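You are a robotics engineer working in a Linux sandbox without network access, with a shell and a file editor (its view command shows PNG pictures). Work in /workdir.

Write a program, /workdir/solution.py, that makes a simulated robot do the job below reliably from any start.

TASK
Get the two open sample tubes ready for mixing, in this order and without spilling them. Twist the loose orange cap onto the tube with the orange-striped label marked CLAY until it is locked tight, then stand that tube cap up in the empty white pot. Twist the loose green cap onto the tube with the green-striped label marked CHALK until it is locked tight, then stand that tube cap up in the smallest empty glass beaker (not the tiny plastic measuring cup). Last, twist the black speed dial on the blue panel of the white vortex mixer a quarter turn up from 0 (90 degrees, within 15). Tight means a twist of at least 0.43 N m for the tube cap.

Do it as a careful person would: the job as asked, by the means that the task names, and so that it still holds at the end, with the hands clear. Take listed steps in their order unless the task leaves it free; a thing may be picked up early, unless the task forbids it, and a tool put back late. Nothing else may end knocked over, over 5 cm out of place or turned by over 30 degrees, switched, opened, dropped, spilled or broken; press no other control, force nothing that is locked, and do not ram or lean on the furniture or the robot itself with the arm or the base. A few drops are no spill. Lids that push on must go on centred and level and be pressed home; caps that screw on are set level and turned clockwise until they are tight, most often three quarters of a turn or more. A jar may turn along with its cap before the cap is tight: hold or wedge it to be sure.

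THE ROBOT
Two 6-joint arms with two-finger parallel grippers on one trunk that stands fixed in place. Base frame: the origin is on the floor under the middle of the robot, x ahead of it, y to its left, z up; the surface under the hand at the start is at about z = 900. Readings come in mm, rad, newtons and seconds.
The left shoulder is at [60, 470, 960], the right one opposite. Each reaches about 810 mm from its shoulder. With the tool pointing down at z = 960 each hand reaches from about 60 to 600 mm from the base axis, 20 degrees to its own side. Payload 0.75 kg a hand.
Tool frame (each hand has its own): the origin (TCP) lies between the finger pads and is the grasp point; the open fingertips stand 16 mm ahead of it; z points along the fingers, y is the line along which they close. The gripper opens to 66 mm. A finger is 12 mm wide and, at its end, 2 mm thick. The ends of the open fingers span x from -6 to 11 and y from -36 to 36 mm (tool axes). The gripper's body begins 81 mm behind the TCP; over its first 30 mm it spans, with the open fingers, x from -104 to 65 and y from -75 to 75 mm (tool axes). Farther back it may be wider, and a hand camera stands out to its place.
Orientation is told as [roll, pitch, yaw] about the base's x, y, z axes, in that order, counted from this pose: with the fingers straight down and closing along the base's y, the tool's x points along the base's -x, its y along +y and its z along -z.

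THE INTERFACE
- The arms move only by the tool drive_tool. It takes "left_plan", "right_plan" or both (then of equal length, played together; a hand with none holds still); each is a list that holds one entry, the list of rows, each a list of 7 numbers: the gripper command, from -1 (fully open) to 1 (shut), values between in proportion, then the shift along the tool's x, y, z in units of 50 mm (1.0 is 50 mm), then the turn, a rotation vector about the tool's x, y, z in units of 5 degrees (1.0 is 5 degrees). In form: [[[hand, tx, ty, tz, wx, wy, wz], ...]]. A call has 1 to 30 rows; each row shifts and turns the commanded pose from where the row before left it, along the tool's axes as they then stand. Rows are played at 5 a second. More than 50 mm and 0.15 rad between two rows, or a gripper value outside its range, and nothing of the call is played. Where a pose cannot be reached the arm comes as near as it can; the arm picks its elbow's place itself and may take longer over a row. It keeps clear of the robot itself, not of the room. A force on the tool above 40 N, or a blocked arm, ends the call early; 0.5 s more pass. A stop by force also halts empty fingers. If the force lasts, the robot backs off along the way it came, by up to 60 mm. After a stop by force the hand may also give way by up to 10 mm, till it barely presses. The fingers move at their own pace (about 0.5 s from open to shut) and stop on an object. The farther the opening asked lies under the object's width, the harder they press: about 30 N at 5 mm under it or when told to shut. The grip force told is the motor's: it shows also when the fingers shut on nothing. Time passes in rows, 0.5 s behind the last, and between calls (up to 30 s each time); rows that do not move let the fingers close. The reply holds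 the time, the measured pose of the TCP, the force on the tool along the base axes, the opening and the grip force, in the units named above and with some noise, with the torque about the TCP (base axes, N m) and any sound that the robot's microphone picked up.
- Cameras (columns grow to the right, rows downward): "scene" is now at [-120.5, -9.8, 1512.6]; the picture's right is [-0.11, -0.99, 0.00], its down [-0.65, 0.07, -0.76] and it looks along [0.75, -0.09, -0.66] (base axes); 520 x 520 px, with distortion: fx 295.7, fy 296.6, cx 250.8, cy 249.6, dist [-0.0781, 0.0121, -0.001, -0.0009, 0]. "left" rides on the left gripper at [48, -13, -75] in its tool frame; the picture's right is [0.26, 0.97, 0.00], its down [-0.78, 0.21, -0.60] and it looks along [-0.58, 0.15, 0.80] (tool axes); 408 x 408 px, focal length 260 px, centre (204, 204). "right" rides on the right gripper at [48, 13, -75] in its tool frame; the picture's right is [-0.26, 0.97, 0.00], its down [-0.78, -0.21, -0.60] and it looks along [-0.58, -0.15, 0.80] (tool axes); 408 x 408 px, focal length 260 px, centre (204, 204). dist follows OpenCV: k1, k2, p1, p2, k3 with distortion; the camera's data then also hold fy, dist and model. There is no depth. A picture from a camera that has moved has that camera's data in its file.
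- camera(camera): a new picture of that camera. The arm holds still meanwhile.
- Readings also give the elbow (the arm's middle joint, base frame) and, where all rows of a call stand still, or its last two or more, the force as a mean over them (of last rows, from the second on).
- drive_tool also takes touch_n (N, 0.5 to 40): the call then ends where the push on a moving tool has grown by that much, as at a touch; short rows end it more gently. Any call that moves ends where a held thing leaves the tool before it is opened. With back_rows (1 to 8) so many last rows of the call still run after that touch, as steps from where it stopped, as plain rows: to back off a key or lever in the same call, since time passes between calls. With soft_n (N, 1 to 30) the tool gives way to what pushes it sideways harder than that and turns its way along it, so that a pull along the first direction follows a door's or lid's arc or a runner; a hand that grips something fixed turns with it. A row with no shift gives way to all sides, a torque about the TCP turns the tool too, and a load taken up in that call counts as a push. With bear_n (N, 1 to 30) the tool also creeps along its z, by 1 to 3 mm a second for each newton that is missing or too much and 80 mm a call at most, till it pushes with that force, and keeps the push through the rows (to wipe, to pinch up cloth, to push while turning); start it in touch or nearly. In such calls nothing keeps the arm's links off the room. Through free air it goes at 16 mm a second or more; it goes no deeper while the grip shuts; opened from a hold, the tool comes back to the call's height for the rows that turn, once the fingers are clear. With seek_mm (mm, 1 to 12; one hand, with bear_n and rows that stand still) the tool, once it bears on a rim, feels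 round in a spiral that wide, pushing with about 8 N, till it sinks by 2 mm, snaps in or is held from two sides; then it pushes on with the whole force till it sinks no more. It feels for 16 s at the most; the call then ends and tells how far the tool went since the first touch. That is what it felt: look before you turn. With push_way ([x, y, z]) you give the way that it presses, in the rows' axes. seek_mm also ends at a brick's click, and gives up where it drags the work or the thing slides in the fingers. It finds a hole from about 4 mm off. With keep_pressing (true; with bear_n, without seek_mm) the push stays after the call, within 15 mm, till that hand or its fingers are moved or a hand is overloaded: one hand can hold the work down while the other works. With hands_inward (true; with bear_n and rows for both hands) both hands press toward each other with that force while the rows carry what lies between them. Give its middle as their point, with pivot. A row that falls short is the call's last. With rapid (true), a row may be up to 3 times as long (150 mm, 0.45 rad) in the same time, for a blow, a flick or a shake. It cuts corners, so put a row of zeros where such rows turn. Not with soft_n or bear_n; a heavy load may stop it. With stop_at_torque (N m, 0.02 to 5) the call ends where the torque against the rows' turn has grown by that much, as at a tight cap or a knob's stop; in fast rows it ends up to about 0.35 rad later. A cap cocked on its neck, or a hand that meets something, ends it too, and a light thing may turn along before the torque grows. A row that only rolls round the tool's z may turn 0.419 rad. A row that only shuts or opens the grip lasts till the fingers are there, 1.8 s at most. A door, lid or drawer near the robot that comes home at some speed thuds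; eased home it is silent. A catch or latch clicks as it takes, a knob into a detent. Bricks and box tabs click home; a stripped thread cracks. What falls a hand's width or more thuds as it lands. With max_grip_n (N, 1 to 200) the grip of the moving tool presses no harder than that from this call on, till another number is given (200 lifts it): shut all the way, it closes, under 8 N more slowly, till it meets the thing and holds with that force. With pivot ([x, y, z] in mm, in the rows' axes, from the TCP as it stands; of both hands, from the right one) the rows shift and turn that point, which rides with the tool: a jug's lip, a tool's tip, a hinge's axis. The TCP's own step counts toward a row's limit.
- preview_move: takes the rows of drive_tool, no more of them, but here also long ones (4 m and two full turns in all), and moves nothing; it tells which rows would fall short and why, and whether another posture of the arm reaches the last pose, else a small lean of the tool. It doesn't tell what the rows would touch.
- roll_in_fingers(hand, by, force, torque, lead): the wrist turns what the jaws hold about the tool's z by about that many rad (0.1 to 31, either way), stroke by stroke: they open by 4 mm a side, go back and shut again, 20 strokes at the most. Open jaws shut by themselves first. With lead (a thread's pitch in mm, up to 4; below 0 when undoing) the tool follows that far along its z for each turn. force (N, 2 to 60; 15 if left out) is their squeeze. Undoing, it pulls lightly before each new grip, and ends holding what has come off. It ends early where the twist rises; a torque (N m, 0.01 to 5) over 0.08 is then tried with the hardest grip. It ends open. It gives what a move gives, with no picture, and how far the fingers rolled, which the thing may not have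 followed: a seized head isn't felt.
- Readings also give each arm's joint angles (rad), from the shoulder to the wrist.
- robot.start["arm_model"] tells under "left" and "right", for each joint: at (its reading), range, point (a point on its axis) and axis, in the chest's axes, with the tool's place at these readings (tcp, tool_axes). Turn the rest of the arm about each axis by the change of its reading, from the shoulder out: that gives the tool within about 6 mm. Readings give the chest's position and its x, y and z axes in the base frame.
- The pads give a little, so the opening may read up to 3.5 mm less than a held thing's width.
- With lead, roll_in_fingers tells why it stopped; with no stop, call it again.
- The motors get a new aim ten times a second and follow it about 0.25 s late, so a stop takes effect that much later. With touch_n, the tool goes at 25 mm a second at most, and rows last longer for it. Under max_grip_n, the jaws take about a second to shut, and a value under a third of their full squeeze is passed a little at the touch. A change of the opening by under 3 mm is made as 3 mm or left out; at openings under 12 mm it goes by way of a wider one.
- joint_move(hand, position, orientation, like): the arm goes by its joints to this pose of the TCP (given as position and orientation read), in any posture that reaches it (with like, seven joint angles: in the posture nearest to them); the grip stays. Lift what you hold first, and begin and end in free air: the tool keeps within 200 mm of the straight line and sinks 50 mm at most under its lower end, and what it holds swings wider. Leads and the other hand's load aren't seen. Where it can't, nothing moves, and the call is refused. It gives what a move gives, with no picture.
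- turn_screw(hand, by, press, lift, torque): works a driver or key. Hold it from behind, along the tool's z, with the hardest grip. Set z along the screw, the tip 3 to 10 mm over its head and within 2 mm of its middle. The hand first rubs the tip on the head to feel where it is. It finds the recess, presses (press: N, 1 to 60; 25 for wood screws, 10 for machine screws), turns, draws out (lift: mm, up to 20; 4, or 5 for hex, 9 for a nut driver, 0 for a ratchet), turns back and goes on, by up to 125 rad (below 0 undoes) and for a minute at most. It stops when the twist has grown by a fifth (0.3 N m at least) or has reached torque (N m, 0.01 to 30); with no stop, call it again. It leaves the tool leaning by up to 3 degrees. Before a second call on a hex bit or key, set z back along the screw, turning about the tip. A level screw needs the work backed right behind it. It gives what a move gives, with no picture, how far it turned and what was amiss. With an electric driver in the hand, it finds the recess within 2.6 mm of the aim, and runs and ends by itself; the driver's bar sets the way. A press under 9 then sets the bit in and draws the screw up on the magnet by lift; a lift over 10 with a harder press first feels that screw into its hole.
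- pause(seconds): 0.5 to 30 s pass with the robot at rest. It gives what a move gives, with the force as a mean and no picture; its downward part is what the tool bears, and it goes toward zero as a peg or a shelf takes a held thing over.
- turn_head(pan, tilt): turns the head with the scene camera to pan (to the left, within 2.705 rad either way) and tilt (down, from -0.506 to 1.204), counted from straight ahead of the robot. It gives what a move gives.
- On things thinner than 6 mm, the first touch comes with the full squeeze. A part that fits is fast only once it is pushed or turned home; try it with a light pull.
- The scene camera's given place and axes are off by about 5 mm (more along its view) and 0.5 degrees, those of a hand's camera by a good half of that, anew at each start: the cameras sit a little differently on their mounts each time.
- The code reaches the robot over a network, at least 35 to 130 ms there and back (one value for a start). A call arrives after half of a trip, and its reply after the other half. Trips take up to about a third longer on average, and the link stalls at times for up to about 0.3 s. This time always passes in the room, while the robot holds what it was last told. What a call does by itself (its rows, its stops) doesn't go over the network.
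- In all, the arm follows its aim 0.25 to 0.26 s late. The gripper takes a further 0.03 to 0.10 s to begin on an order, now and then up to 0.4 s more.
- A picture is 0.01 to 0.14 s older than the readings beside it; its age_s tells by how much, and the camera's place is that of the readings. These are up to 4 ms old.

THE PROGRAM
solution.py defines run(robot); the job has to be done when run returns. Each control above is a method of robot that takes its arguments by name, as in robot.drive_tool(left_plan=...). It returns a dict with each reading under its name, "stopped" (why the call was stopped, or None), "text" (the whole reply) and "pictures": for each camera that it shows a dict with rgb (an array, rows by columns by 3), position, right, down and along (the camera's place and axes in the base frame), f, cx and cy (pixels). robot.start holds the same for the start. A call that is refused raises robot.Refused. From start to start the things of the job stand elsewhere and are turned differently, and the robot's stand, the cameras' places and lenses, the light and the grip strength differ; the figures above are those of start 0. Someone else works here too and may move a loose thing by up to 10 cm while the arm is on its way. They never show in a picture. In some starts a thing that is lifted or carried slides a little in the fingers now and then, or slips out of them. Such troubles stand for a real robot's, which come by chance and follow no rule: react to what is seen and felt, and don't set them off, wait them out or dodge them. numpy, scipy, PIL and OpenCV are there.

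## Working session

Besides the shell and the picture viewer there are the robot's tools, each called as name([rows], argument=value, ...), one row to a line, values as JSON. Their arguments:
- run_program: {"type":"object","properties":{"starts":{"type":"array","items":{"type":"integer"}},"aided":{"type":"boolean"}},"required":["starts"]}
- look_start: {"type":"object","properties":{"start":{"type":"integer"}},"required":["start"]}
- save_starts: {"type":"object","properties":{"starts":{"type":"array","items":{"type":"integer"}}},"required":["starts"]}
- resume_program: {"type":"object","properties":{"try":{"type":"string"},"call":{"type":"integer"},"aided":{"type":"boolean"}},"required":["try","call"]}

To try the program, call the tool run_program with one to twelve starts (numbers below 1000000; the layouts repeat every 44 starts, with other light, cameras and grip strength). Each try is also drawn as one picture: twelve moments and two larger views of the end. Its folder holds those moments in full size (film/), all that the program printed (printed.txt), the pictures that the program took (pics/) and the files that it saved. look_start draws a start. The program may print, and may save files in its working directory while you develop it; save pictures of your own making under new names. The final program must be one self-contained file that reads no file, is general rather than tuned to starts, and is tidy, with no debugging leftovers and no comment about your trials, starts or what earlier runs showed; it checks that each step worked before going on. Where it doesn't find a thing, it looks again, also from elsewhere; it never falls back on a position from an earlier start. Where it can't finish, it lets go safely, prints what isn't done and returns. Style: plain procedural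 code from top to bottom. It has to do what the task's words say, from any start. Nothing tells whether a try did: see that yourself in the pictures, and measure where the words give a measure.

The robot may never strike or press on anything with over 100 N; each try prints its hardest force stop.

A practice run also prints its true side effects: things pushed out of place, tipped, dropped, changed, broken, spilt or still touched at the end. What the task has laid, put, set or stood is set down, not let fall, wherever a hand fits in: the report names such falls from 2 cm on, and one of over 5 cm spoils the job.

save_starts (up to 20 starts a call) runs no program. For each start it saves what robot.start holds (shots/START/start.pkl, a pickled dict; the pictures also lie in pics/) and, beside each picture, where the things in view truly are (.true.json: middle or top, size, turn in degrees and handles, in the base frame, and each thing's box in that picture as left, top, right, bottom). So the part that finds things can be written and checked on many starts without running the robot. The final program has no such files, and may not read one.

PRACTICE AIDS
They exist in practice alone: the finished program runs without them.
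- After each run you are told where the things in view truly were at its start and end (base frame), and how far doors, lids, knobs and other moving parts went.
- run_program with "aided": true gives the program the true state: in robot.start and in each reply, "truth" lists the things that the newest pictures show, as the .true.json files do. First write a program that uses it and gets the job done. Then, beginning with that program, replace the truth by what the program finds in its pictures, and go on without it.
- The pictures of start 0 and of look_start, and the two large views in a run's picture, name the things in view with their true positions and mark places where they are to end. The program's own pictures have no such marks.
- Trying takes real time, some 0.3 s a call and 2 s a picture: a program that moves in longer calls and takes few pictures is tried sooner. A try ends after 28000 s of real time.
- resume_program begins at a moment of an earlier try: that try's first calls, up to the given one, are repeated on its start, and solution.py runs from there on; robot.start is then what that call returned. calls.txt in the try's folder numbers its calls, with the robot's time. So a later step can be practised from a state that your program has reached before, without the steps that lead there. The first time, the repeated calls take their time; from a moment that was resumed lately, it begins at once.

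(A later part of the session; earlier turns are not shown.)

```bash
cd /workdir; cat > tools/mont.py <<'E'
import sys,cv2,numpy as np
# usage: mont.py out scale cols [crop x0,y0,x1,y1|-] files...
out,sc,cols,crop=sys.argv[1],float(sys.argv[2]),int(sys.argv[3]),sys.argv[4]
ims=[]
for f in sys.argv[5:]:
    im=cv2.imread(f)
    if crop!='-':
        x0,y0,x1,y1=map(int,crop.split(',')); im=im[y0:y1,x0:x1]
    im=cv2.resize(im,None,fx=sc,fy=sc,interpolation=cv2.INTER_CUBIC if sc>=1 else cv2.INTER_AREA)
    p=f.split('/')
    cv2.putText(im,(p[-3][-14:]+'/' if len(p)>2 else '')+p[-1][:-4],(3,12),0,0.42,(0,0,255),1)
    ims.append(im)
h=max(i.shape[0] for i in ims);w=max(i.shape[1] for i in ims)
rows=(len(ims)+cols-1)//cols
M=np.zeros((rows*h,cols*w,3),np.uint8)
for k,i in enumerate(ims): M[k//cols*h:k//cols*h+i.shape[0],k%cols*w:k%cols*w+i.shape[1]]=i
cv2.imwrite(out,M)
E
python3 tools/mont.py tmp/a.png 3.5 1 60,160,440,350 shots/0/pics/000_scene.png shots/2/pics/000_scene.png
python3 - <<'E'
import json,pickle,numpy as np,matplotlib
E
python3 - <<'E'
import json,pickle,numpy as np
rows=[]
for s in range(44):
    T={}
    for c in ['scene','left','right']:
        for t in json.load(open(f'/workdir/shots/{s}/pics/000_{c}.true.json'))['things']:
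            T[(t['name'],tuple(t['centre']))]=t
    g=lambda n,f=lambda t:True:[tuple(int(v) for v in t['centre'][:2]) for k,t in sorted(T.items()) if k[0]==n and f(t)]
    print(s,'dial',g('vortex speed dial'),'tubes',g('sample tube',lambda t:t['size'][2]>100),'pot',g('rod pot'),'bk',g('small beaker'),'caps',g('tube cap',lambda t:t['centre'][2]<950))
E
```

```text
0 dial [(593, 158)] tubes [(461, -23), (493, -131)] pot [(605, -74)] bk [(681, 67)] caps [(350, -90), (350, 70)]
1 dial [(593, 208)] tubes [(402, -116), (430, 287)] pot [(569, -108)] bk [(622, 103)] caps [(350, 120)]
2 dial [(593, 58)] tubes [(413, 16), (454, -370)] pot [(676, -140)] bk [(518, -136)] caps [(350, -190), (350, -30)]
3 dial [(593, 158)] tubes [(373, -249), (491, 26)] pot [(550, -182)] bk [(655, -79)] caps [(350, -90), (350, 70)]
4 dial [(643, 208)] tubes [(453, -184), (453, 151)] pot [(652, -65)] bk [(649, 59)] caps [(400, -40), (400, 120)]
5 dial [(593, 158)] tubes [(423, -36), (434, 65)] pot [(606, -153)] bk [(599, 59)] caps [(350, -90), (350, 70)]
6 dial [(593, 158)] tubes [(379, -247), (458, 222)] pot [(525, -118)] bk [(587, 33)] caps []
7 dial [(593, 258)] tubes [(453, -147), (454, 275)] pot [(560, 2)] bk [(650, 48)] caps [(350, 10), (350, 170)]
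8 dial [(593, 158)] tubes [(476, -193), (509, 168)] pot [(592, -172)] bk [(539, 21)] caps [(350, 70)]
9 dial [(593, 158)] tubes [(355, 197), (417, -249)] pot [(554, -111)] bk [(623, -10)] caps [(350, -90), (350, 70)]
10 dial [(643, 108)] tubes [(426, 75), (522, -289)] pot [(706, -129)] bk [(611, -28)] caps []
11 dial [(593, 158)] tubes [(410, -19), (462, 118)] pot [(527, -189)] bk [(662, -92)] caps [(350, 70)]
12 dial [(593, 158)] tubes [(359, 153), (469, 14)] pot [(647, -137)] bk [(585, 65)] caps [(350, 70)]
13 dial [(593, 208)] tubes [(420, 232), (430, -158)] pot [(654, -76)] bk [(533, 130)] caps [(350, 120)]
14 dial [(593, 58)] tubes [(454, -127), (498, -236)] pot [(575, -201)] bk [(673, -68)] caps [(350, -190), (350, -30)]
15 dial [(593, 158)] tubes [(473, -113), (502, 57)] pot [(571, -28)] bk [(660, -52)] caps [(350, -90), (350, 70)]
16 dial [(593, 108)] tubes [(373, 170), (418, -272)] pot [(667, -136)] bk [(599, -9)] caps [(350, -140), (350, 20)]
17 dial [(593, 158)] tubes [(378, -227), (495, 98)] pot [(663, -110)] bk [(517, -104)] caps [(350, -90), (350, 70)]
18 dial [(593, 58)] tubes [(411, 125), (490, -264)] pot [(583, -284)] bk [(667, -145)] caps [(350, -190), (350, -30)]
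19 dial [(593, 158)] tubes [(414, -123), (468, 217)] pot [(526, -146)] bk [(645, -52)] caps [(350, 70)]
20 dial [(593, 158)] tubes [(378, 219), (484, -35)] pot [(568, -188)] bk [(626, 56)] caps [(350, 70)]
21 dial [(593, 158)] tubes [(376, -195), (468, -7)] pot [(633, -142)] bk [(575, 10)] caps [(350, -90), (350, 70)]
22 dial [(593, 358)] tubes [(469, 92), (481, 256)] pot [(524, -9)] bk [(670, 101)] caps [(350, 110), (350, 270)]
23 dial [(643, 308)] tubes [(509, 85), (556, 277)] pot [(592, -13)] bk [(712, 125)] caps [(400, 60), (400, 220)]
24 dial [(593, 258)] tubes [(433, 244), (452, -87)] pot [(560, 5)] bk [(676, 120)] caps [(350, 10), (350, 170)]
25 dial [(593, 258)] tubes [(381, -126), (418, 325)] pot [(560, -27)] bk [(710, 134)] caps [(350, 10), (350, 170)]
26 dial [(593, 158)] tubes [(339, 199), (405, -62)] pot [(625, -106)] bk [(548, 63)] caps [(350, 70)]
27 dial [(643, 108)] tubes [(492, -221), (494, 195)] pot [(597, -171)] bk [(605, 23)] caps [(400, -140), (400, 20)]
28 dial [(593, 58)] tubes [(445, -193), (453, -125)] pot [(565, -172)] bk [(668, -113)] caps [(350, -190), (350, -30)]
29 dial [(593, 58)] tubes [(379, -135), (423, -42)] pot [(519, -154)] bk [(670, -118)] caps [(350, -190), (350, -30)]
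30 dial [(593, 108)] tubes [(304, -185), (360, -40)] pot [(539, -261)] bk [(671, -154)] caps [(350, -140), (350, 20)]
31 dial [(643, 108)] tubes [(425, 164), (432, -66)] pot [(693, -145)] bk [(568, -92)] caps [(400, -140), (400, 20)]
32 dial [(593, 158)] tubes [(340, -31), (484, 49)] pot [(510, -28)] bk [(666, -67)] caps [(350, 70)]
33 dial [(593, 158)] tubes [(381, 120), (422, -234)] pot [(520, -37)] bk [(673, 68)] caps [(350, -90), (350, 70)]
34 dial [(593, 158)] tubes [(344, -165), (447, 51)] pot [(643, -142)] bk [(595, -13)] caps []
35 dial [(593, 58)] tubes [(452, -104), (503, -167)] pot [(631, -251)] bk [(657, -160)] caps [(350, -190), (350, -30)]
36 dial [(593, 158)] tubes [(383, -246), (470, 232)] pot [(579, -197)] bk [(596, 50)] caps [(350, -90), (350, 70)]
37 dial [(643, 108)] tubes [(478, -71), (480, -240)] pot [(750, -206)] bk [(615, -84)] caps [(400, -140), (400, 20)]
38 dial [(593, 208)] tubes [(375, 49), (470, 111)] pot [(564, -133)] bk [(577, 12)] caps [(350, 120)]
39 dial [(643, 8)] tubes [(486, -74), (511, -253)] pot [(623, -297)] bk [(713, -156)] caps [(400, -240), (400, -80)]
40 dial [(593, 58)] tubes [(362, -133), (400, -57)] pot [(527, -318)] bk [(657, -130)] caps [(350, -190), (350, -30)]
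41 dial [(593, 208)] tubes [(357, 39), (409, -18)] pot [(569, 7)] bk [(670, -74)] caps [(350, 120)]
42 dial [(593, 208)] tubes [(367, -187), (405, 175)] pot [(591, -64)] bk [(564, 92)] caps [(350, 120)]
43 dial [(593, 358)] tubes [(420, 176), (456, -26)] pot [(668, 149)] bk [(536, 150)] caps [(350, 110), (350, 270)]Traceback (most recent call last):
  File "<stdin>", line 1, in <module>
ModuleNotFoundError: No module named 'matplotlib'
```

View /workdir/tmp/a.png

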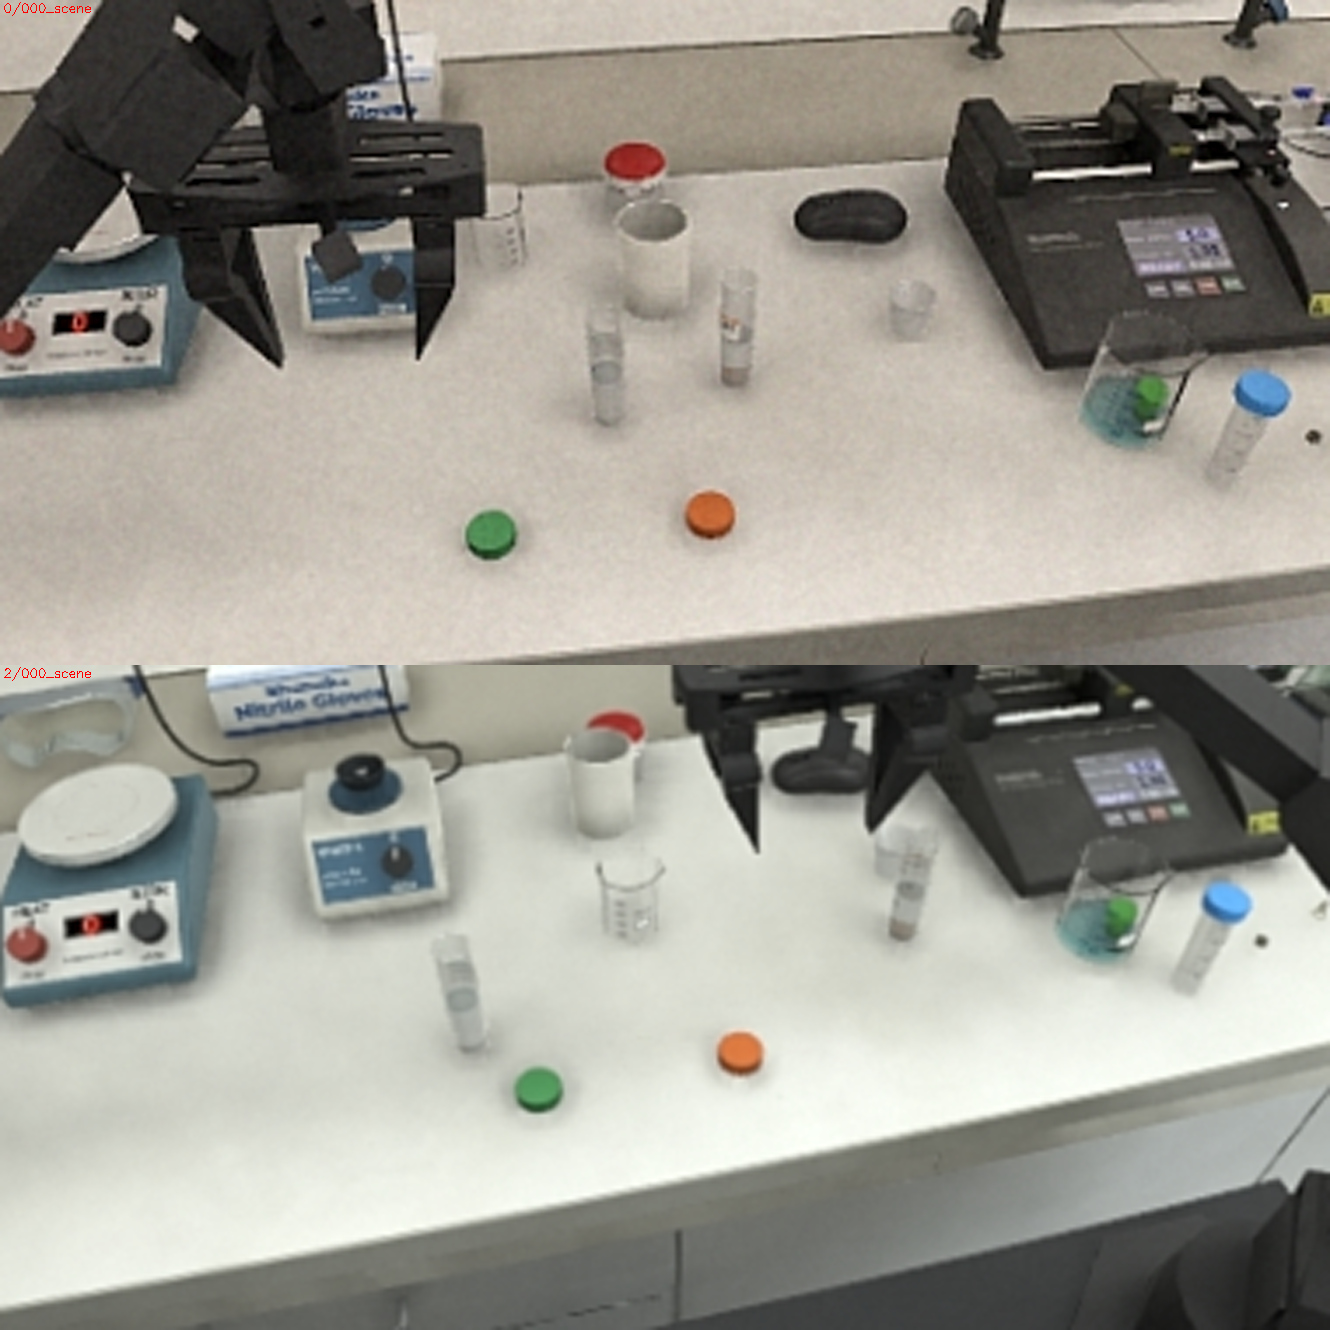

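```bash
cd /workdir; cat > solution.py <<'E'
import os, sys, pickle, time
import numpy as np
from scipy.spatial.transform import Rotation as Rot
R0=np.diag([-1.,1,-1])
def pose(r,h):
    return np.array(r[h+'_position']), Rot.from_euler('xyz',r[h+'_orientation']).as_matrix()@R0
def show(r,h,tag=''):
    print(tag,round(r['clock'],2),r[h+'_position'],r[h+'_orientation'],r[h+'_ft_force'],r[h+'_ft_torque'],r[h+'_finger_gap'],r[h+'_joint angles'],r['stopped'],list(r.get('pictures',{})))
def toolR(az,pitch,roll=0):
    # pitch: angle below horizontal
    return Rot.from_euler('z',az).as_matrix()@Rot.from_euler('y',pitch-np.pi/2).as_matrix()@R0@Rot.from_euler('z',roll).as_matrix()
def eul(R): return [float(v) for v in Rot.from_matrix(R@R0).as_euler('xyz')]
def run(robot):
    print(os.getcwd(), os.listdir('.'), os.path.exists('/workdir/tools'), sys.version, os.cpu_count())
    print([a for a in dir(robot) if not a.startswith('_')])
    r=robot.start
    print(r.keys())
    show(r,'right')
    for i in range(3):
        r=robot.drive_tool(right_plan=[[[-1,0,0,0,0,0,0]]*2]); show(r,'right','zero')
    print(r['text']); print(r.keys())
    for i in range(4):
        r=robot.drive_tool(right_plan=[[[-1,0,0.04,0,0,0,0]]]); show(r,'right','y2')
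    for i in range(4):
        r=robot.drive_tool(right_plan=[[[-1,0,0,0.04,0,0,0]]]); show(r,'right','z2')
    for i in range(4):
        r=robot.drive_tool(right_plan=[[[-1,0,0,-0.04,0,0,0]]]); show(r,'right','z-2')
    r=robot.joint_move(hand='left',position=[350,300,1150],orientation=eul(toolR(-0.5,np.pi/2))); show(r,'left','jm'); print(r['text'])
    r=robot.joint_move(hand='right',position=[330,-60,1150],orientation=eul(toolR(1.0,0.0))); show(r,'right','jm')
    print(eul(toolR(1.0,0.0)))
    r=robot.camera(camera='scene'); print(r['text']); print(r.keys()); print(r.get('truth'))
    r=robot.camera(camera='right')
    print(robot.preview_move(right_plan=[[[-1,0,0,2,0,0,0],[-1,0,0,4,0,0,0]]]))
    r=robot.joint_move(hand='left',position=[350,250,1150],orientation=eul(toolR(-1.2,0.6))); show(r,'left','jm')
    r=robot.joint_move(hand='right',position=[350,-50,1100],orientation=eul(toolR(0,np.pi/2,np.pi/2-1.2))); show(r,'right','jm')
    r=robot.camera(camera='left');r=robot.camera(camera='scene')
    r=robot.joint_move(hand='right',position=[350,-50,1100],orientation=eul(toolR(0,np.pi/2,1.2))); show(r,'right','jm')
    r=robot.camera(camera='left');r=robot.camera(camera='scene')
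    r=robot.turn_head(pan=0,tilt=0.9); print(r['text'], r['pictures'].keys())
    open('test.txt','w').write('hi')
E
```

```text
(no output)
```

run_program(starts=[0], aided=true)

```text
start 0: the program crashed; ended at 20 s after 22 calls; force stops 0; side effects: none; picture: runs/005_start0/film.png
truly, at the start (base frame, mm): sample tube middle [493.0, -131.0, 955.0], turned -156.0 degrees; rod pot middle [605.0, -74.0, 945.0], turned -44.0 degrees; sample tube middle [461.0, -23.0, 955.0], turned 69.0 degrees; small beaker middle [681.0, 67.0, 936.0], turned -46.0 degrees; vortex speed dial middle [593.0, 158.0, 953.0], turned to 0.0 degrees (shut 0.0, open 180.0); tube cap middle [341.0, -490.0, 993.0], turned -110.0 degrees; tube cap middle [350.0, 70.0, 906.0], turned -90.0 degrees; sample tube middle [341.0, -490.0, 948.0], turned -110.0 degrees; syringe tip cap middle [390.0, -672.0, 908.0], turned -90.0 degrees; steel nut middle [369.0, -590.0, 902.0], turned -75.0 degrees; tube cap middle [350.0, -90.0, 906.0], turned -90.0 degrees; run key middle [514.0, -579.0, 945.0], slid to -0.0 (shut 0.0, open 2.0); glass beaker middle [408.0, -437.0, 945.0], turned -115.0 degrees; stop key middle [514.0, -555.0, 945.0], slid to -0.0 (shut 0.0, open 2.0); volume key middle [514.0, -531.0, 945.0], slid to -0.0 (shut 0.0, open 2.0); rate key middle [514.0, -507.0, 945.0], slid to -0.0 (shut 0.0, open 2.0)
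truly, at the end (base frame, mm): sample tube middle [493.0, -131.0, 955.0], turned -156.0 degrees; rod pot middle [605.0, -74.0, 945.0], turned -44.0 degrees; sample tube middle [461.0, -23.0, 955.0], turned 69.0 degrees; small beaker middle [681.0, 67.0, 936.0], turned -46.0 degrees; vortex speed dial middle [593.0, 158.0, 953.0], turned to 0.0 degrees (shut 0.0, open 180.0); tube cap middle [350.0, -90.0, 906.0], turned -90.0 degrees; tube cap middle [350.0, 70.0, 906.0], turned -90.0 degrees; stir dial middle [559.0, 370.0, 951.0], turned to 0.0 degrees (shut 0.0, open 180.0); vortex cup middle [673.0, 180.0, 994.0], slid to -0.0 (shut 0.0, open 4.0); vortex mixer middle [658.0, 180.0, 941.0], turned -90.0 degrees; measuring cup middle [542.0, -295.0, 919.0], turned -90.0 degrees; hotplate stirrer middle [653.0, 420.0, 945.0], turned -90.0 degrees; glass beaker middle [408.0, -437.0, 945.0], turned -115.0 degrees
truly, parts that move: vortex speed dial turns from 0 (shut) to 180 (open) degrees: 0 at the start, 0 to 0 on the way, 0 at the end; run key slides from 0 (shut) to 2 (open) mm: -0 at the start, -0 to -0 on the way, -0 at the end; stop key slides from 0 (shut) to 2 (open) mm: -0 at the start, -0 to -0 on the way, -0 at the end; volume key slides from 0 (shut) to 2 (open) mm: -0 at the start, -0 to -0 on the way, -0 at the end; rate key slides from 0 (shut) to 2 (open) mm: -0 at the start, -0 to -0 on the way, -0 at the end; stir dial turns from 0 (shut) to 180 (open) degrees: 0 at the start, 0 to 0 on the way, 0 at the end; heat dial turns from 0 (shut) to 180 (open) degrees: 0 at the start, 0 to 0 on the way, 0 at the end; vortex cup slides from 0 (shut) to 4 (open) mm: -0 at the start, -0 to -0 on the way, -0 at the end
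': [600.0, 158.0, 948.0], 'now': 0.0, 'shut_open': [0.0, 180.0]}, {'name': 'tube cap', 'centre': [350.0, -90.0, 906.0], 'size': [36.0, 36.0, 12.0], 'yaw': -90.0, 'tilt': 0, 'foot_top_z': [900.0, 912.0]}, {'name': 'tube cap', 'centre': [350.0, 70.0, 906.0], 'size': [36.0, 36.0, 12.0], 'yaw': -90.0, 'tilt': 0, 'foot_top_z': [900.0, 912.0]}, {'name': 'stir dial', 'centre': [559.0, 370.0, 951.0], 'handles': [[559.0, 370.0, 952.0]], 'moves': 'turns', 'axis': [0.47, 0.0, -0.88], 'pivot': [563.0, 370.0, 944.0], 'now': 0.0, 'shut_open': [0.0, 180.0]}, {'name': 'heat dial', 'centre': [559.0, 470.0, 951.0], 'handles': [[559.0, 470.0, 952.0]], 'moves': 'turns', 'axis': [0.47, 0.0, -0.88], 'pivot': [563.0, 470.0, 944.0], 'now': 0.0, 'shut_open': [0.0, 180.0]}, {'name': 'vortex cup', 'centre': [673.0, 180.0, 994.0], 'handles': [[673.0, 180.0, 995.0]], 'moves': 'slides', 'axis': [0.0, 0.0, -1.0], 'now': -0.0, 'shut_open': [0.0, 4.0]}, {'name': 'vortex mixer', 'centre': [658.0, 180.0, 941.0], 'size': [120.0, 155.0, 82.0], 'yaw': -90.0, 'tilt': 0, 'foot_top_z': [900.0, 982.0]}, {'name': 'measuring cup', 'centre': [542.0, -295.0, 919.0], 'size': [42.0, 40.0, 38.0], 'yaw': -90.0, 'tilt': 0, 'foot_top_z': [900.0, 938.0]}, {'name': 'hotplate stirrer', 'centre': [653.0, 420.0, 945.0], 'size': [160.0, 245.0, 90.0], 'yaw': -90.0, 'tilt': 0, 'foot_top_z': [900.0, 990.0]}, {'name': 'beaker with blue crystals', 'centre': [580.0, 585.0, 947.0], 'size': [73.0, 71.0, 93.0], 'yaw': -90.0, 'tilt': 0, 'foot_top_z': [900.0, 993.0]}, {'name': 'glass beaker', 'centre': [408.0, -437.0, 945.0], 'size': [74.0, 72.0, 89.0], 'yaw': -115.0, 'tilt': 0, 'foot_top_z': [900.0, 989.0]}], 'pictures': {}}
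jm 19.6 [353.5, 248.3, 1139.7] [-0.04, -0.946, -1.173] [12.3, -2.7, 6.2] [0.21, 0.19, -0.29] 65.9 [0.284, -0.367, 0.0, 1.953, 0.846, 1.059, -1.15] None []
Traceback (most recent call last):
  File "solution.py", line 35, in run
    r=robot.joint_move(hand='right',position=[350,-50,1100],orientation=eul(toolR(0,np.pi/2,np.pi/2-1.2))); show(r,'right','jm')
Refused: it found no way there; nothing moved
```

```bash
cd /workdir; ls runs/005_start0 runs/005_start0/pics; cut -c1-420 runs/005_start0/printed.txt | head -90; cat runs/005_start0/calls.txt | cut -c1-150| tail -5
```

```text
runs/005_start0:
calls.txt
film
film.png
pics
printed.txt
solution.py

runs/005_start0/pics:
000_left.json
000_left.png
000_right.json
000_right.png
000_scene.json
000_scene.png
021_scene.json
021_scene.png
022_right.json
022_right.png
/workdir/runs/005_start0 ['.link', 'solution.py', 'printed.txt', 'pics'] True 3.13.15 (main, Aug  5 2026, 12:25:43) [GCC 15.3.0] 2
['Refused', 'start']
dict_keys(['stopped', 'text', 'clock', 'left_position', 'left_orientation', 'left_ft_force', 'left_ft_torque', 'left_finger_gap', 'left_finger_force', 'left_joint angles', 'left_elbow', 'right_position', 'right_orientation', 'right_ft_force', 'right_ft_torque', 'right_finger_gap', 'right_finger_force', 'right_joint angles', 'right_elbow', 'chest position', 'chest axes', 'head pan, tilt', 'truth', 'pictures', 'arm_mod
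 0.0 [257.0, -654.4, 1170.1] [0.02, 0.023, 0.0] [0.2, 0.1, 0.5] [0.01, -0.02, 0.02] 65.9 [-0.752, -0.213, 0.0, 1.431, -0.002, 1.955, -0.752] None ['scene', 'right', 'left']
zero 1.0 [256.9, -654.5, 1170.2] [0.02, 0.023, -0.002] [-1.1, 0.0, -2.4] [-0.08, -0.26, 0.05] 65.9 [-0.752, -0.213, 0.0, 1.431, -0.002, 1.955, -0.752] None []
zero 1.9 [256.9, -654.5, 1170.2] [0.02, 0.023, -0.002] [-0.9, 0.3, -1.9] [-0.11, -0.23, 0.01] 65.9 [-0.752, -0.213, 0.0, 1.431, -0.002, 1.955, -0.752] None []
zero 2.9 [256.9, -654.4, 1170.2] [0.02, 0.023, -0.002] [-1.1, 0.2, -1.9] [-0.08, -0.25, 0.04] 65.9 [-0.75, -0.213, 0.0, 1.431, -0.002, 1.955, -0.752] None []
clock: 2.9
left_position: [271.0, 102.8, 1176.6]
left_orientation: [0.007, 0.007, -0.004]
left_ft_force: [0.8, -1.5, 1.2]
left_mean force: [0.45, -1.85, 1.25]
left_ft_torque: [0.04, -0.12, 0.06]
left_finger_gap: 65.9
left_finger_force: 0.0
left_joint angles: [1.047, 0.415, 0.0, 0.569, 0.003, 2.168, 1.045]
left_elbow: [148.2, 317.9, 1209.8]
right_position: [256.9, -654.4, 1170.2]
right_orientation: [0.02, 0.023, -0.002]
right_ft_force: [-1.1, 0.2, -1.9]
right_mean force: [-1.28, 0.26, -2.17]
right_ft_torque: [-0.08, -0.25, 0.04]
right_finger_gap: 65.9
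right_finger_force: 0.0
right_joint angles: [-0.75, -0.213, 0.0, 1.431, -0.002, 1.955, -0.752]
right_elbow: [56.0, -466.1, 1265.9]
right joints allow a turn about the tool's z of: [3.665, -2.269]
chest position: [-0.0, -0.0, 959.8]
chest axes: [[1.0, 0.0, 0.0], [0.0, 1.0, 0.0], [0.0, 0.0, 1.0]]
head pan, tilt: [-0.113, 0.714]
dict_keys(['stopped', 'text', 'clock', 'left_position', 'left_orientation', 'left_ft_force', 'left_mean force', 'left_ft_torque', 'left_finger_gap', 'left_finger_force', 'left_joint angles', 'left_elbow', 'right_position', 'right_orientation', 'right_ft_force', 'right_mean force', 'right_ft_torque', 'right_finger_gap', 'right_finger_force', 'right_joint angles', 'right_elbow', "right joints allow a turn about the too
y2 3.6 [257.7, -653.7, 1170.0] [0.02, 0.024, 0.0] [1.5, -3.0, 2.5] [-0.14, -0.24, 0.06] 65.9 [-0.747, -0.213, 0.0, 1.431, -0.002, 1.955, -0.749] None []
y2 4.4 [258.7, -652.6, 1170.1] [0.02, 0.024, 0.0] [5.7, -7.4, 8.4] [-0.12, -0.27, 0.1] 65.9 [-0.742, -0.213, 0.0, 1.431, -0.003, 1.957, -0.744] None []
y2 5.2 [259.0, -651.3, 1168.5] [0.023, 0.028, 0.0] [7.7, -7.9, 9.8] [-0.02, -0.12, 0.08] 65.9 [-0.737, -0.215, 0.0, 1.436, -0.003, 1.957, -0.738] None []
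y2 5.9 [259.9, -649.4, 1167.1] [0.026, 0.033, 0.0] [9.1, -9.1, 10.6] [0.06, -0.07, 0.04] 65.9 [-0.73, -0.215, 0.0, 1.442, -0.003, 1.957, -0.731] None []
z2 6.7 [259.5, -649.2, 1165.4] [0.03, 0.037, 0.0] [9.8, -10.2, 10.8] [0.35, 0.3, 0.02] 65.9 [-0.73, -0.215, 0.0, 1.449, -0.003, 1.955, -0.731] None []
z2 7.4 [259.8, -649.3, 1163.2] [0.03, 0.037, 0.0] [8.5, -10.2, 11.2] [0.32, 0.29, 0.06] 65.9 [-0.73, -0.215, 0.0, 1.457, -0.003, 1.948, -0.731] None []
z2 8.2 [259.4, -649.0, 1161.1] [0.031, 0.037, 0.0] [9.6, -10.6, 11.3] [0.31, 0.29, 0.02] 65.9 [-0.73, -0.218, 0.0, 1.468, -0.003, 1.941, -0.731] None []
z2 8.9 [259.6, -649.4, 1159.1] [0.032, 0.038, 0.0] [9.7, -9.3, 11.5] [0.33, 0.28, 0.03] 65.9 [-0.73, -0.22, 0.0, 1.475, -0.003, 1.936, -0.731] None []
z-2 9.7 [259.5, -649.3, 1159.1] [0.032, 0.037, 0.0] [6.0, -6.4, 2.8] [0.05, -0.01, 0.02] 65.9 [-0.73, -0.22, 0.0, 1.475, -0.003, 1.936, -0.731] None []
z-2 10.4 [259.2, -649.0, 1159.3] [0.031, 0.038, 0.0] [-1.2, -1.1, -9.2] [-0.23, -0.37, 0.06] 65.9 [-0.73, -0.22, 0.0, 1.475, -0.003, 1.937, -0.731] None []
z-2 11.2 [258.8, -648.3, 1162.0] [0.031, 0.038, 0.0] [-1.1, -0.2, -10.3] [-0.24, -0.35, 0.04] 65.9 [-0.73, -0.22, 0.0, 1.466, -0.003, 1.944, -0.731] None []
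z-2 12.0 [258.9, -647.6, 1164.7] [0.03, 0.037, 0.0] [-1.6, 0.5, -10.2] [-0.24, -0.34, 0.03] 65.9 [-0.728, -0.22, 0.0, 1.457, -0.003, 1.951, -0.728] None []
jm 13.6 [354.2, 295.2, 1139.3] [0.004, 0.039, -0.499] [14.2, -8.3, 9.7] [0.14, 0.38, 0.02] 65.9 [0.538, 0.003, 0.0, 1.302, -0.002, 1.876, 0.037] None []
clock: 13.6
left_position: [354.2, 295.2, 1139.3]
left_orientation: [0.004, 0.039, -0.499]
left_ft_force: [14.2, -8.3, 9.7]
left_ft_torque: [0.14, 0.38, 0.02]
left_finger_gap: 65.9
left_finger_force: 0.1
left_joint angles: [0.538, 0.003, 0.0, 1.302, -0.002, 1.876, 0.037]
left_elbow: [112.1, 438.9, 1260.0]
right_position: [258.9, -647.5, 1165.4]
right_orientation: [0.028, 0.035, 0.0]
right_ft_force: [-2.1, 0.2, -9.0]
right_ft_torque: [-0.25, -0.33, 0.07]
right_finger_gap: 65.9
right_finger_force: 0.0
right_joint angles: [-0.728, -0.22, 0.0, 1.454, -0.003, 1.953, -0.728]
right_elbow: [54.1, -465.0, 1266.1]
chest position: [-0.0, -0.0, 959.8]
chest axes: [[1.0, 0.0, 0.0], [0.0, 1.0, 0.0], [0.0, 0.0, 1.0]]
head pan, tilt: [-0.113, 0.714]
jm 17.7 [331.8, -61.4, 1150.4] [1.619, -1.562, -0.618] [1.9, 0.1, 4.6] [0.32, -0.27, 0.07] 65.9 [0.97, -0.148, 0.0, 2.114, 3.058, 0.394, -3.056] None []
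[1.0, -1.5707963267948961, 0.0]
taken
dict_keys(['stopped', 'text', 'taken', 'truth', 'pictures'])
[{'name': 'sample tube', 'centre': [493.0, -131.0, 955.0], 'size': [30.0, 28.0, 110.0], 'yaw': -156.0, 'tilt': 0, 'foot_top_z': [900.0, 1010.0]}, {'name': 'rod pot', 'centre': [605.0, -74.0, 945.0], 'size': [64.0, 61.0, 90.0], 'yaw': -44.0, 'tilt': 0, 'foot_top_z': [900.0, 990.0]}, {'name': 'sample tube', 'centre': [461.0, -23.0, 955.0], 'size': [30.0, 28.0, 110.0], 'yaw': 69.0, 'tilt': 0, 'foot_top_z': [900.0, 1010.
{'stopped': None, 'text': "right hand would fall short: row 2 (row 2: the arm can't take that pose from this posture; short by 55.0 mm and 0.0 rad; no clear posture reaches the last pose from here)", 'right hand would fall short': "row 2 (row 2: the arm can't take that pose from this posture; short by 55.0 mm and 0.0 rad; no clear posture reaches the last pose from here)", 'truth': [{'name': 'sample tube', 'centre': 
jm 19.6 [353.5, 248.3, 1139.7] [-0.04, -0.946, -1.173] [12.3, -2.7, 6.2] [0.21, 0.19, -0.29] 65.9 [0.284, -0.367, 0.0, 1.953, 0.846, 1.059, -1.15] None []
Traceback (most recent call last):
  File "solution.py", line 35, in run
    r=robot.joint_move(hand='right',position=[350,-50,1100],orientation=eul(toolR(0,np.pi/2,np.pi/2-1.2))); show(r,'right','jm')
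Refused: it found no way there; nothing moved
17 17.7 s joint_move
18 17.8 s camera
19 17.8 s camera
20 17.9 s preview_move
21 19.6 s joint_move
```

```bash
cd /workdir; mkdir -p dev; cat > dev/kin.py <<'E'
import numpy as np, pickle
from scipy.spatial.transform import Rotation as Rot
import warnings; warnings.filterwarnings('ignore')
R0=np.diag([-1.,1,-1])
SH={'left':np.array([60,470,960.]),'right':np.array([60,-470,960.])}
L1,L2,L3=305.9,300.0,199.7
def rot(ax,a): return Rot.from_euler(ax,a).as_matrix()
def pose(r,h): return np.array(r[h+'_position']), Rot.from_euler('xyz',r[h+'_orientation']).as_matrix()@R0
def toolR(az,pitch,roll=0): return rot('z',az)@rot('y',pitch-np.pi/2)@R0@rot('z',roll)
def eul(R): return [float(v) for v in Rot.from_matrix(R@R0).as_euler('xyz')]
def radial(h,p): return np.arctan2(p[1]-SH[h][1],p[0]-SH[h][0])
def fk(h,q):
    s=-1 if h=='left' else 1
    A=rot('z',s*q[0]); e=SH[h]+A@rot('y',q[1]+0.197)@[0,0,L1]
    B=A@rot('y',q[1]+q[3]); w=e+B@[0,0,L2]
    R=B@rot('z',s*q[4])@rot('y',q[5])@rot('z',s*q[6])
    return w+R@[0,0,L3],R,e,w
def ik(h,p,R,flip=False):
    s=-1 if h=='left' else 1
    w=np.array(p)-R[:,2]*L3-SH[h]; az=np.arctan2(w[1],w[0]); rr=np.hypot(w[0],w[1]); d=np.linalg.norm(w)
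    c=(d*d-L1*L1-L2*L2)/(2*L1*L2)
    if abs(c)>1: return None
    b=np.arccos(c); a=np.arctan2(rr,w[2])-np.arctan2(L2*np.sin(b),L1+L2*c)
    M=(rot('z',az)@rot('y',a+b)).T@R
    q6=np.arccos(np.clip(M[2,2],-1,1)); q5=np.arctan2(M[1,2],M[0,2])
    if (abs(q5)>np.pi/2)!=flip: q5-=np.pi*np.sign(q5); q6=-q6
    N=(rot('z',q5)@rot('y',q6)).T@M; q7=np.arctan2(N[1,0],N[0,0])
    return np.array([s*az,a-0.197,0,b+0.197,s*q5,q6,s*q7])
class Log:
    def __init__(s,robot): s.r=robot; s.log=[('start',{},robot.start)]; s.start=robot.start; s.last=robot.start; s.Refused=robot.Refused
    def __getattr__(s,n):
        def f(**k):
            r=getattr(s.r,n)(**k); s.log.append((n,k,r))
            if 'clock' in r: s.last=r
            return r
        return f
    def save(s): pickle.dump(s.log,open('log.pkl','wb'))
def show(r,h,tag=''):
    print(tag,round(r['clock'],1),r[h+'_position'],r[h+'_orientation'],r[h+'_ft_force'],r[h+'_ft_torque'],r[h+'_finger_gap'],r[h+'_finger_force'],r['stopped'] or '')
def jm(robot,h,p,R):
    q=ik(h,p,R)
    return robot.joint_move(hand=h,position=[float(v) for v in p],orientation=eul(R),like=[float(v) for v in q])
E
python3 - <<'E'
import sys; sys.path.insert(0,'/workdir/dev')
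from kin import *
for s in (0,2,5):
    d=pickle.load(open(f'/workdir/shots/{s}/start.pkl','rb'))
    for h in SH:
        q=d[h+'_joint angles']; p,R,e,w=fk(h,q); P,RR=pose(d,h)
        print(np.round(p-P,1),np.round(Rot.from_matrix(R@RR.T).as_rotvec(),3),np.round(ik(h,P,RR)-q,3))
        c=d['pictures'][h]; print('  cam',np.round(RR.T@(c['position']-P),2),np.round(RR.T@c['right'],4),np.round(RR.T@c['along'],4),c['f'])
E
cat > solution.py <<'E'
import sys; sys.path.insert(0,'/workdir/dev')
from kin import *
def run(robot):
    robot=Log(robot)
    try:
        jm(robot,'left',[300,300,1150],toolR(-1.2,0.7))
        jm(robot,'right',[330,-60,1090],toolR(1.0,np.pi/2))
        jm(robot,'left',[330,190,1130],toolR(-np.pi/2,0.6))
        for az in (np.pi/2,0,-np.pi/2+0.2,np.pi):
            try:
                r=jm(robot,'right',[330,-60,1070],toolR(az,np.pi/2)); show(r,'right'); show(r,'left')
                robot.camera(camera='left'); robot.camera(camera='scene')
            except robot.Refused as e: print(az,e)
        robot.camera(camera='right')
        for g in (-0.1,1):
            r=robot.drive_tool(right_plan=[[[g,0,0,0,0,0,0]]]); show(r,'right')
            robot.camera(camera='right');robot.camera(camera='left')
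    finally: robot.save()
E
```

```text
[-0.2 -0.   0.1] [ 0.     0.    -0.002] [-0.     0.     0.     0.    -0.    -0.001  0.001]
  cam [ 48.55 -12.72 -75.58] [0.2565 0.9665 0.0013] [-0.5773  0.152   0.8022] 260.2
[ 0.2 -0.6 -0.2] [ 0.     0.001 -0.   ] [ 0.    -0.002  0.     0.001  0.001 -0.     0.   ]
  cam [ 48.93  13.19 -74.45] [-2.569e-01  9.665e-01  2.000e-04] [-0.5773 -0.1537  0.802 ] 260.2
[ 0.4 -0.1  0.1] [ 0.     0.001 -0.002] [-0.    -0.002  0.     0.002  0.    -0.002  0.002]
  cam [ 47.76 -13.21 -75.77] [ 2.567e-01  9.665e-01 -3.000e-04] [-0.5764  0.1534  0.8026] 260.2
[0.5 0.1 0.3] [-0.001  0.001  0.001] [ 0.001 -0.003  0.     0.005 -0.001 -0.003  0.002]
  cam [ 47.32  11.88 -74.84] [-2.552e-01  9.668e-01 -1.000e-04] [-0.5766 -0.1521  0.8028] 260.2
[ 0.1 -0.1 -0.3] [ 0.002  0.002 -0.001] [ 0.    -0.002  0.     0.003 -0.001 -0.003  0.001]
  cam [ 48.48 -12.45 -75.39] [2.570e-01 9.664e-01 1.000e-04] [-0.5754  0.1529  0.8035] 260.2
[-0.1  0.8 -0.7] [0.001 0.001 0.001] [-0.001 -0.001  0.    -0.001 -0.001  0.002 -0.   ]
  cam [ 48.54  13.57 -74.56] [-0.2546  0.967   0.0012] [-0.5767 -0.1528  0.8025] 260.2
```

run_program(starts=[0])

```text
start 0: the program ran to its end; ended at 18 s after 22 calls; force stops 0; side effects: none; picture: runs/006_start0/film.png
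truly, at the start (base frame, mm): sample tube middle [493.0, -131.0, 955.0], turned -156.0 degrees; rod pot middle [605.0, -74.0, 945.0], turned -44.0 degrees; sample tube middle [461.0, -23.0, 955.0], turned 69.0 degrees; small beaker middle [681.0, 67.0, 936.0], turned -46.0 degrees; vortex speed dial middle [593.0, 158.0, 953.0], turned to 0.0 degrees (shut 0.0, open 180.0); tube cap middle [341.0, -490.0, 993.0], turned -110.0 degrees; tube cap middle [350.0, 70.0, 906.0], turned -90.0 degrees; sample tube middle [341.0, -490.0, 948.0], turned -110.0 degrees; syringe tip cap middle [390.0, -672.0, 908.0], turned -90.0 degrees; steel nut middle [369.0, -590.0, 902.0], turned -75.0 degrees; tube cap middle [350.0, -90.0, 906.0], turned -90.0 degrees; run key middle [514.0, -579.0, 945.0], slid to -0.0 (shut 0.0, open 2.0); glass beaker middle [408.0, -437.0, 945.0], turned -115.0 degrees; stop key middle [514.0, -555.0, 945.0], slid to -0.0 (shut 0.0, open 2.0); volume key middle [514.0, -531.0, 945.0], slid to -0.0 (shut 0.0, open 2.0); rate key middle [514.0, -507.0, 945.0], slid to -0.0 (shut 0.0, open 2.0)
truly, at the end (base frame, mm): sample tube middle [493.0, -131.0, 955.0], turned -156.0 degrees; rod pot middle [605.0, -74.0, 945.0], turned -44.0 degrees; sample tube middle [461.0, -23.0, 955.0], turned 69.0 degrees; small beaker middle [681.0, 67.0, 936.0], turned -46.0 degrees; vortex speed dial middle [593.0, 158.0, 953.0], turned to 0.0 degrees (shut 0.0, open 180.0); tube cap middle [350.0, -90.0, 906.0], turned -90.0 degrees; tube cap middle [350.0, 70.0, 906.0], turned -90.0 degrees; stir dial middle [559.0, 370.0, 951.0], turned to 0.0 degrees (shut 0.0, open 180.0); measuring cup middle [542.0, -295.0, 919.0], turned -90.0 degrees; vortex cup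 middle [673.0, 180.0, 994.0], slid to -0.0 (shut 0.0, open 4.0); vortex mixer middle [658.0, 180.0, 941.0], turned -90.0 degrees; heat dial middle [559.0, 470.0, 951.0], turned to 0.0 degrees (shut 0.0, open 180.0); glass beaker middle [408.0, -437.0, 945.0], turned -115.0 degrees; computer mouse middle [690.0, -278.0, 919.0], turned -10.0 degrees; hotplate stirrer middle [653.0, 420.0, 945.0], turned -90.0 degrees; sample tube middle [341.0, -490.0, 948.0], turned -110.0 degrees
truly, parts that move: vortex speed dial turns from 0 (shut) to 180 (open) degrees: 0 at the start, 0 to 0 on the way, 0 at the end; run key slides from 0 (shut) to 2 (open) mm: -0 at the start, -0 to -0 on the way, -0 at the end; stop key slides from 0 (shut) to 2 (open) mm: -0 at the start, -0 to -0 on the way, -0 at the end; volume key slides from 0 (shut) to 2 (open) mm: -0 at the start, -0 to -0 on the way, -0 at the end; rate key slides from 0 (shut) to 2 (open) mm: -0 at the start, -0 to -0 on the way, -0 at the end; stir dial turns from 0 (shut) to 180 (open) degrees: 0 at the start, 0 to 0 on the way, 0 at the end; heat dial turns from 0 (shut) to 180 (open) degrees: 0 at the start, 0 to 0 on the way, 0 at the end; vortex cup slides from 0 (shut) to 4 (open) mm: -0 at the start, -0 to -0 on the way, -0 at the end
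 7.5 [332.9, -56.8, 1047.7] [0.026, 0.042, 1.559] [11.4, 18.2, 5.7] [0.01, 0.04, -0.03] 65.9 0.0 
 7.5 [328.7, 192.5, 1124.4] [-0.026, -0.957, -1.546] [-9.1, 4.8, -4.0] [0.21, 0.17, -0.29] 65.9 0.0 
 9.5 [332.2, -56.9, 1046.8] [-0.042, 0.028, 0.004] [4.6, 7.2, -1.8] [0.05, 0.04, 0.07] 65.9 0.1 
 9.5 [329.0, 192.3, 1124.8] [-0.024, -0.956, -1.548] [-7.7, 4.6, -2.4] [0.18, 0.16, -0.24] 65.9 0.1 
 11.4 [332.2, -57.2, 1047.0] [-0.033, -0.037, -1.366] [11.2, 15.8, 3.4] [-0.19, 0.23, 0.06] 65.9 0.1 
 11.4 [329.1, 192.0, 1124.8] [-0.024, -0.956, -1.548] [-7.7, 4.5, -3.3] [0.17, 0.14, -0.19] 65.9 0.1 
 15.5 [332.0, -57.4, 1048.7] [0.04, -0.024, 3.14] [0.4, 2.1, -4.5] [0.1, -0.16, -0.02] 65.9 0.1 
 15.5 [329.4, 191.7, 1125.0] [-0.023, -0.958, -1.55] [-4.2, 2.9, -0.1] [0.16, 0.16, -0.22] 65.9 0.0 
 16.7 [331.8, -57.3, 1049.0] [0.039, -0.026, 3.14] [8.2, 13.8, 3.3] [-0.26, 0.04, -0.01] 35.9 0.2 
 17.7 [331.6, -57.2, 1049.2] [0.037, -0.026, 3.14] [7.3, 12.3, 3.6] [-0.22, 0.07, -0.05] 0.0 23.5
```

```bash
cd /workdir; ls runs/006_start0/pics/*.png | tr '\n' ' '; python3 tools/mont.py tmp/a.png 1.2 3 - $(ls runs/006_start0/pics/*left.png | tail -6 | head -4) $(ls runs/006_start0/pics/*right.png | tail -3|head -2)
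```

```text
runs/006_start0/pics/000_left.png runs/006_start0/pics/000_right.png runs/006_start0/pics/000_scene.png runs/006_start0/pics/006_left.png runs/006_start0/pics/007_scene.png runs/006_start0/pics/009_left.png runs/006_start0/pics/010_scene.png runs/006_start0/pics/012_left.png runs/006_start0/pics/013_scene.png runs/006_start0/pics/015_left.png runs/006_start0/pics/016_scene.png runs/006_start0/pics/017_right.png runs/006_start0/pics/019_right.png runs/006_start0/pics/020_left.png runs/006_start0/pics/022_right.png runs/006_start0/pics/023_left.png 
```

View /workdir/tmp/a.png

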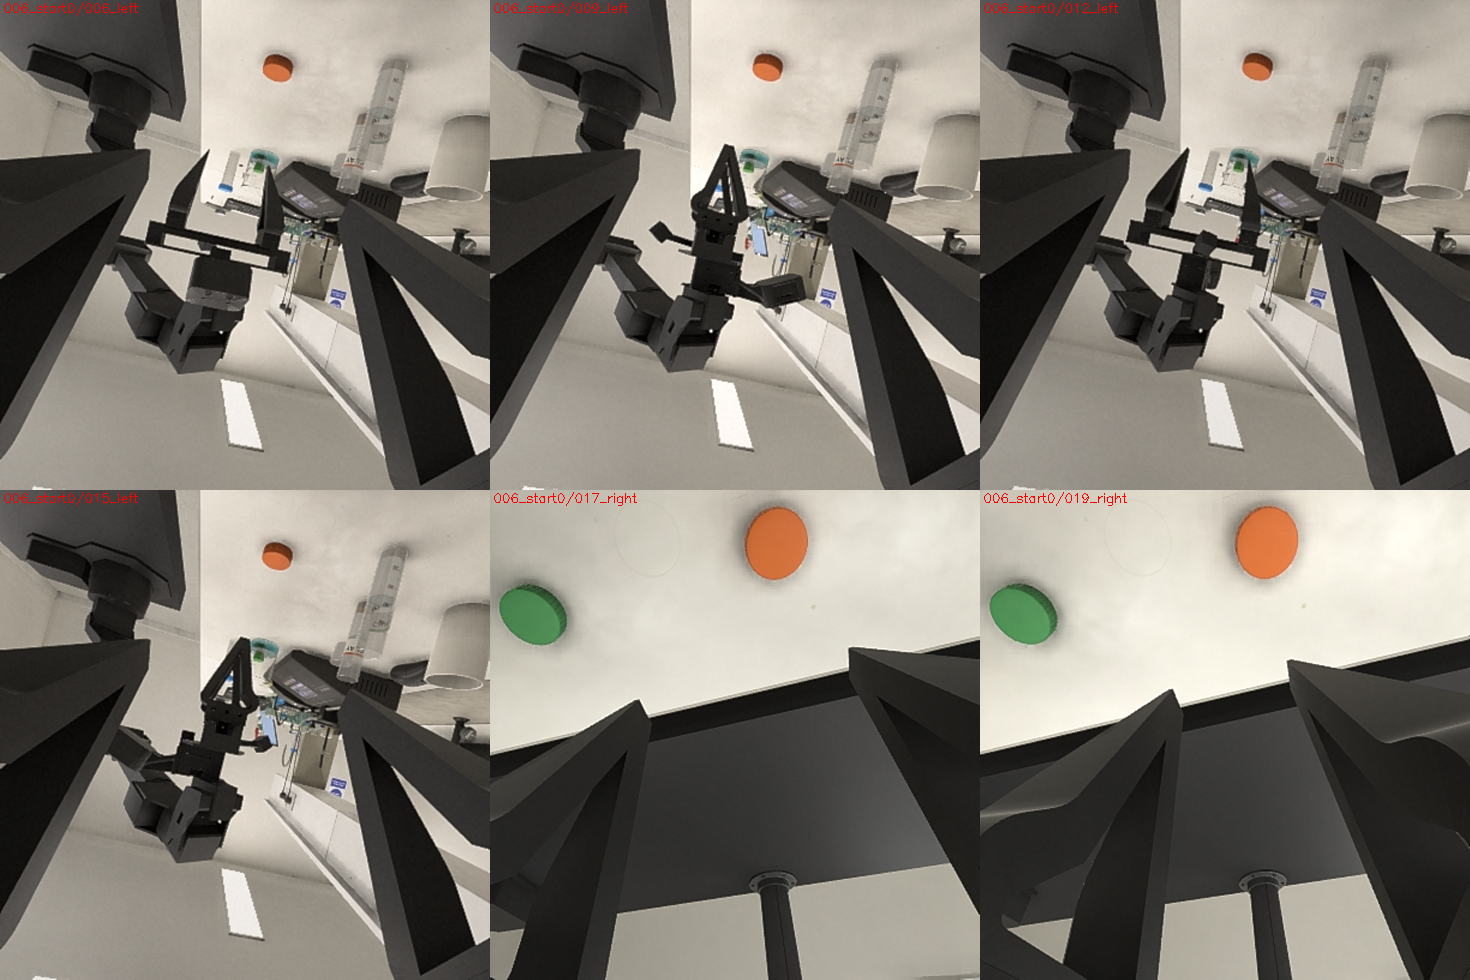

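```bash
cd /workdir; cat >> dev/kin.py <<'E'
def project(c,P):
    P=np.asarray(P,float)-c['position']
    z=P@c['along']; x=P@c['right']/z; y=P@c['down']/z
    if 'dist' in c:
        k1,k2,p1,p2,k3=c['dist']; r2=x*x+y*y; g=1+k1*r2+k2*r2*r2+k3*r2**3
        x,y=x*g+2*p1*x*y+p2*(r2+2*x*x),y*g+p1*(r2+2*y*y)+2*p2*x*y
    return np.stack([c['cx']+c['f']*x,c['cy']+c.get('fy',c['f'])*y],-1)
E
python3 - <<'E'
import sys; sys.path.insert(0,'/workdir/dev')
from kin import *
import cv2
L=pickle.load(open('runs/006_start0/log.pkl','rb'))
outs=[];last=None
for n,k,r in L:
    if 'clock' in r: last=r
    if n=='camera' and k['camera']=='left':
        c=r['pictures']['left']; p,R=pose(last,'right')
        # resample on the tool plane facing the camera
        v=R.T@(c['position']-p); ax=0 if abs(v[1])>abs(v[0]) else 1
        a,b=np.meshgrid(np.arange(-150,150,0.6),np.arange(-260,60,0.6))
        P=p+a[...,None]*R[:,ax]+b[...,None]*R[:,2]
        uv=project(c,P).astype(np.float32)
        im=cv2.remap((255*(c['rgb']/255)**0.55).astype(np.uint8)[...,::-1].copy(),uv[...,0],uv[...,1],cv2.INTER_CUBIC)
        for t in range(-150,150,50): cv2.line(im,(int((t+150)/.6),0),(int((t+150)/.6),999),(0,255,0) if t else (0,0,255),1)
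        for t in range(-250,60,50): cv2.line(im,(0,int((t+260)/.6)),(999,int((t+260)/.6)),(0,255,0) if t else (0,0,255),1)
        outs.append(im); print(ax,v.round())
cv2.imwrite('tmp/a.png',np.hstack([outs[1],outs[3],outs[2]]))
E
```

```text
1 [-334.   24.  -95.]
0 [ 18. 334. -96.]
1 [331.  50. -97.]
0 [ -18. -334.  -94.]
0 [ -18. -334.  -93.]
0 [ -18. -334.  -93.]
```

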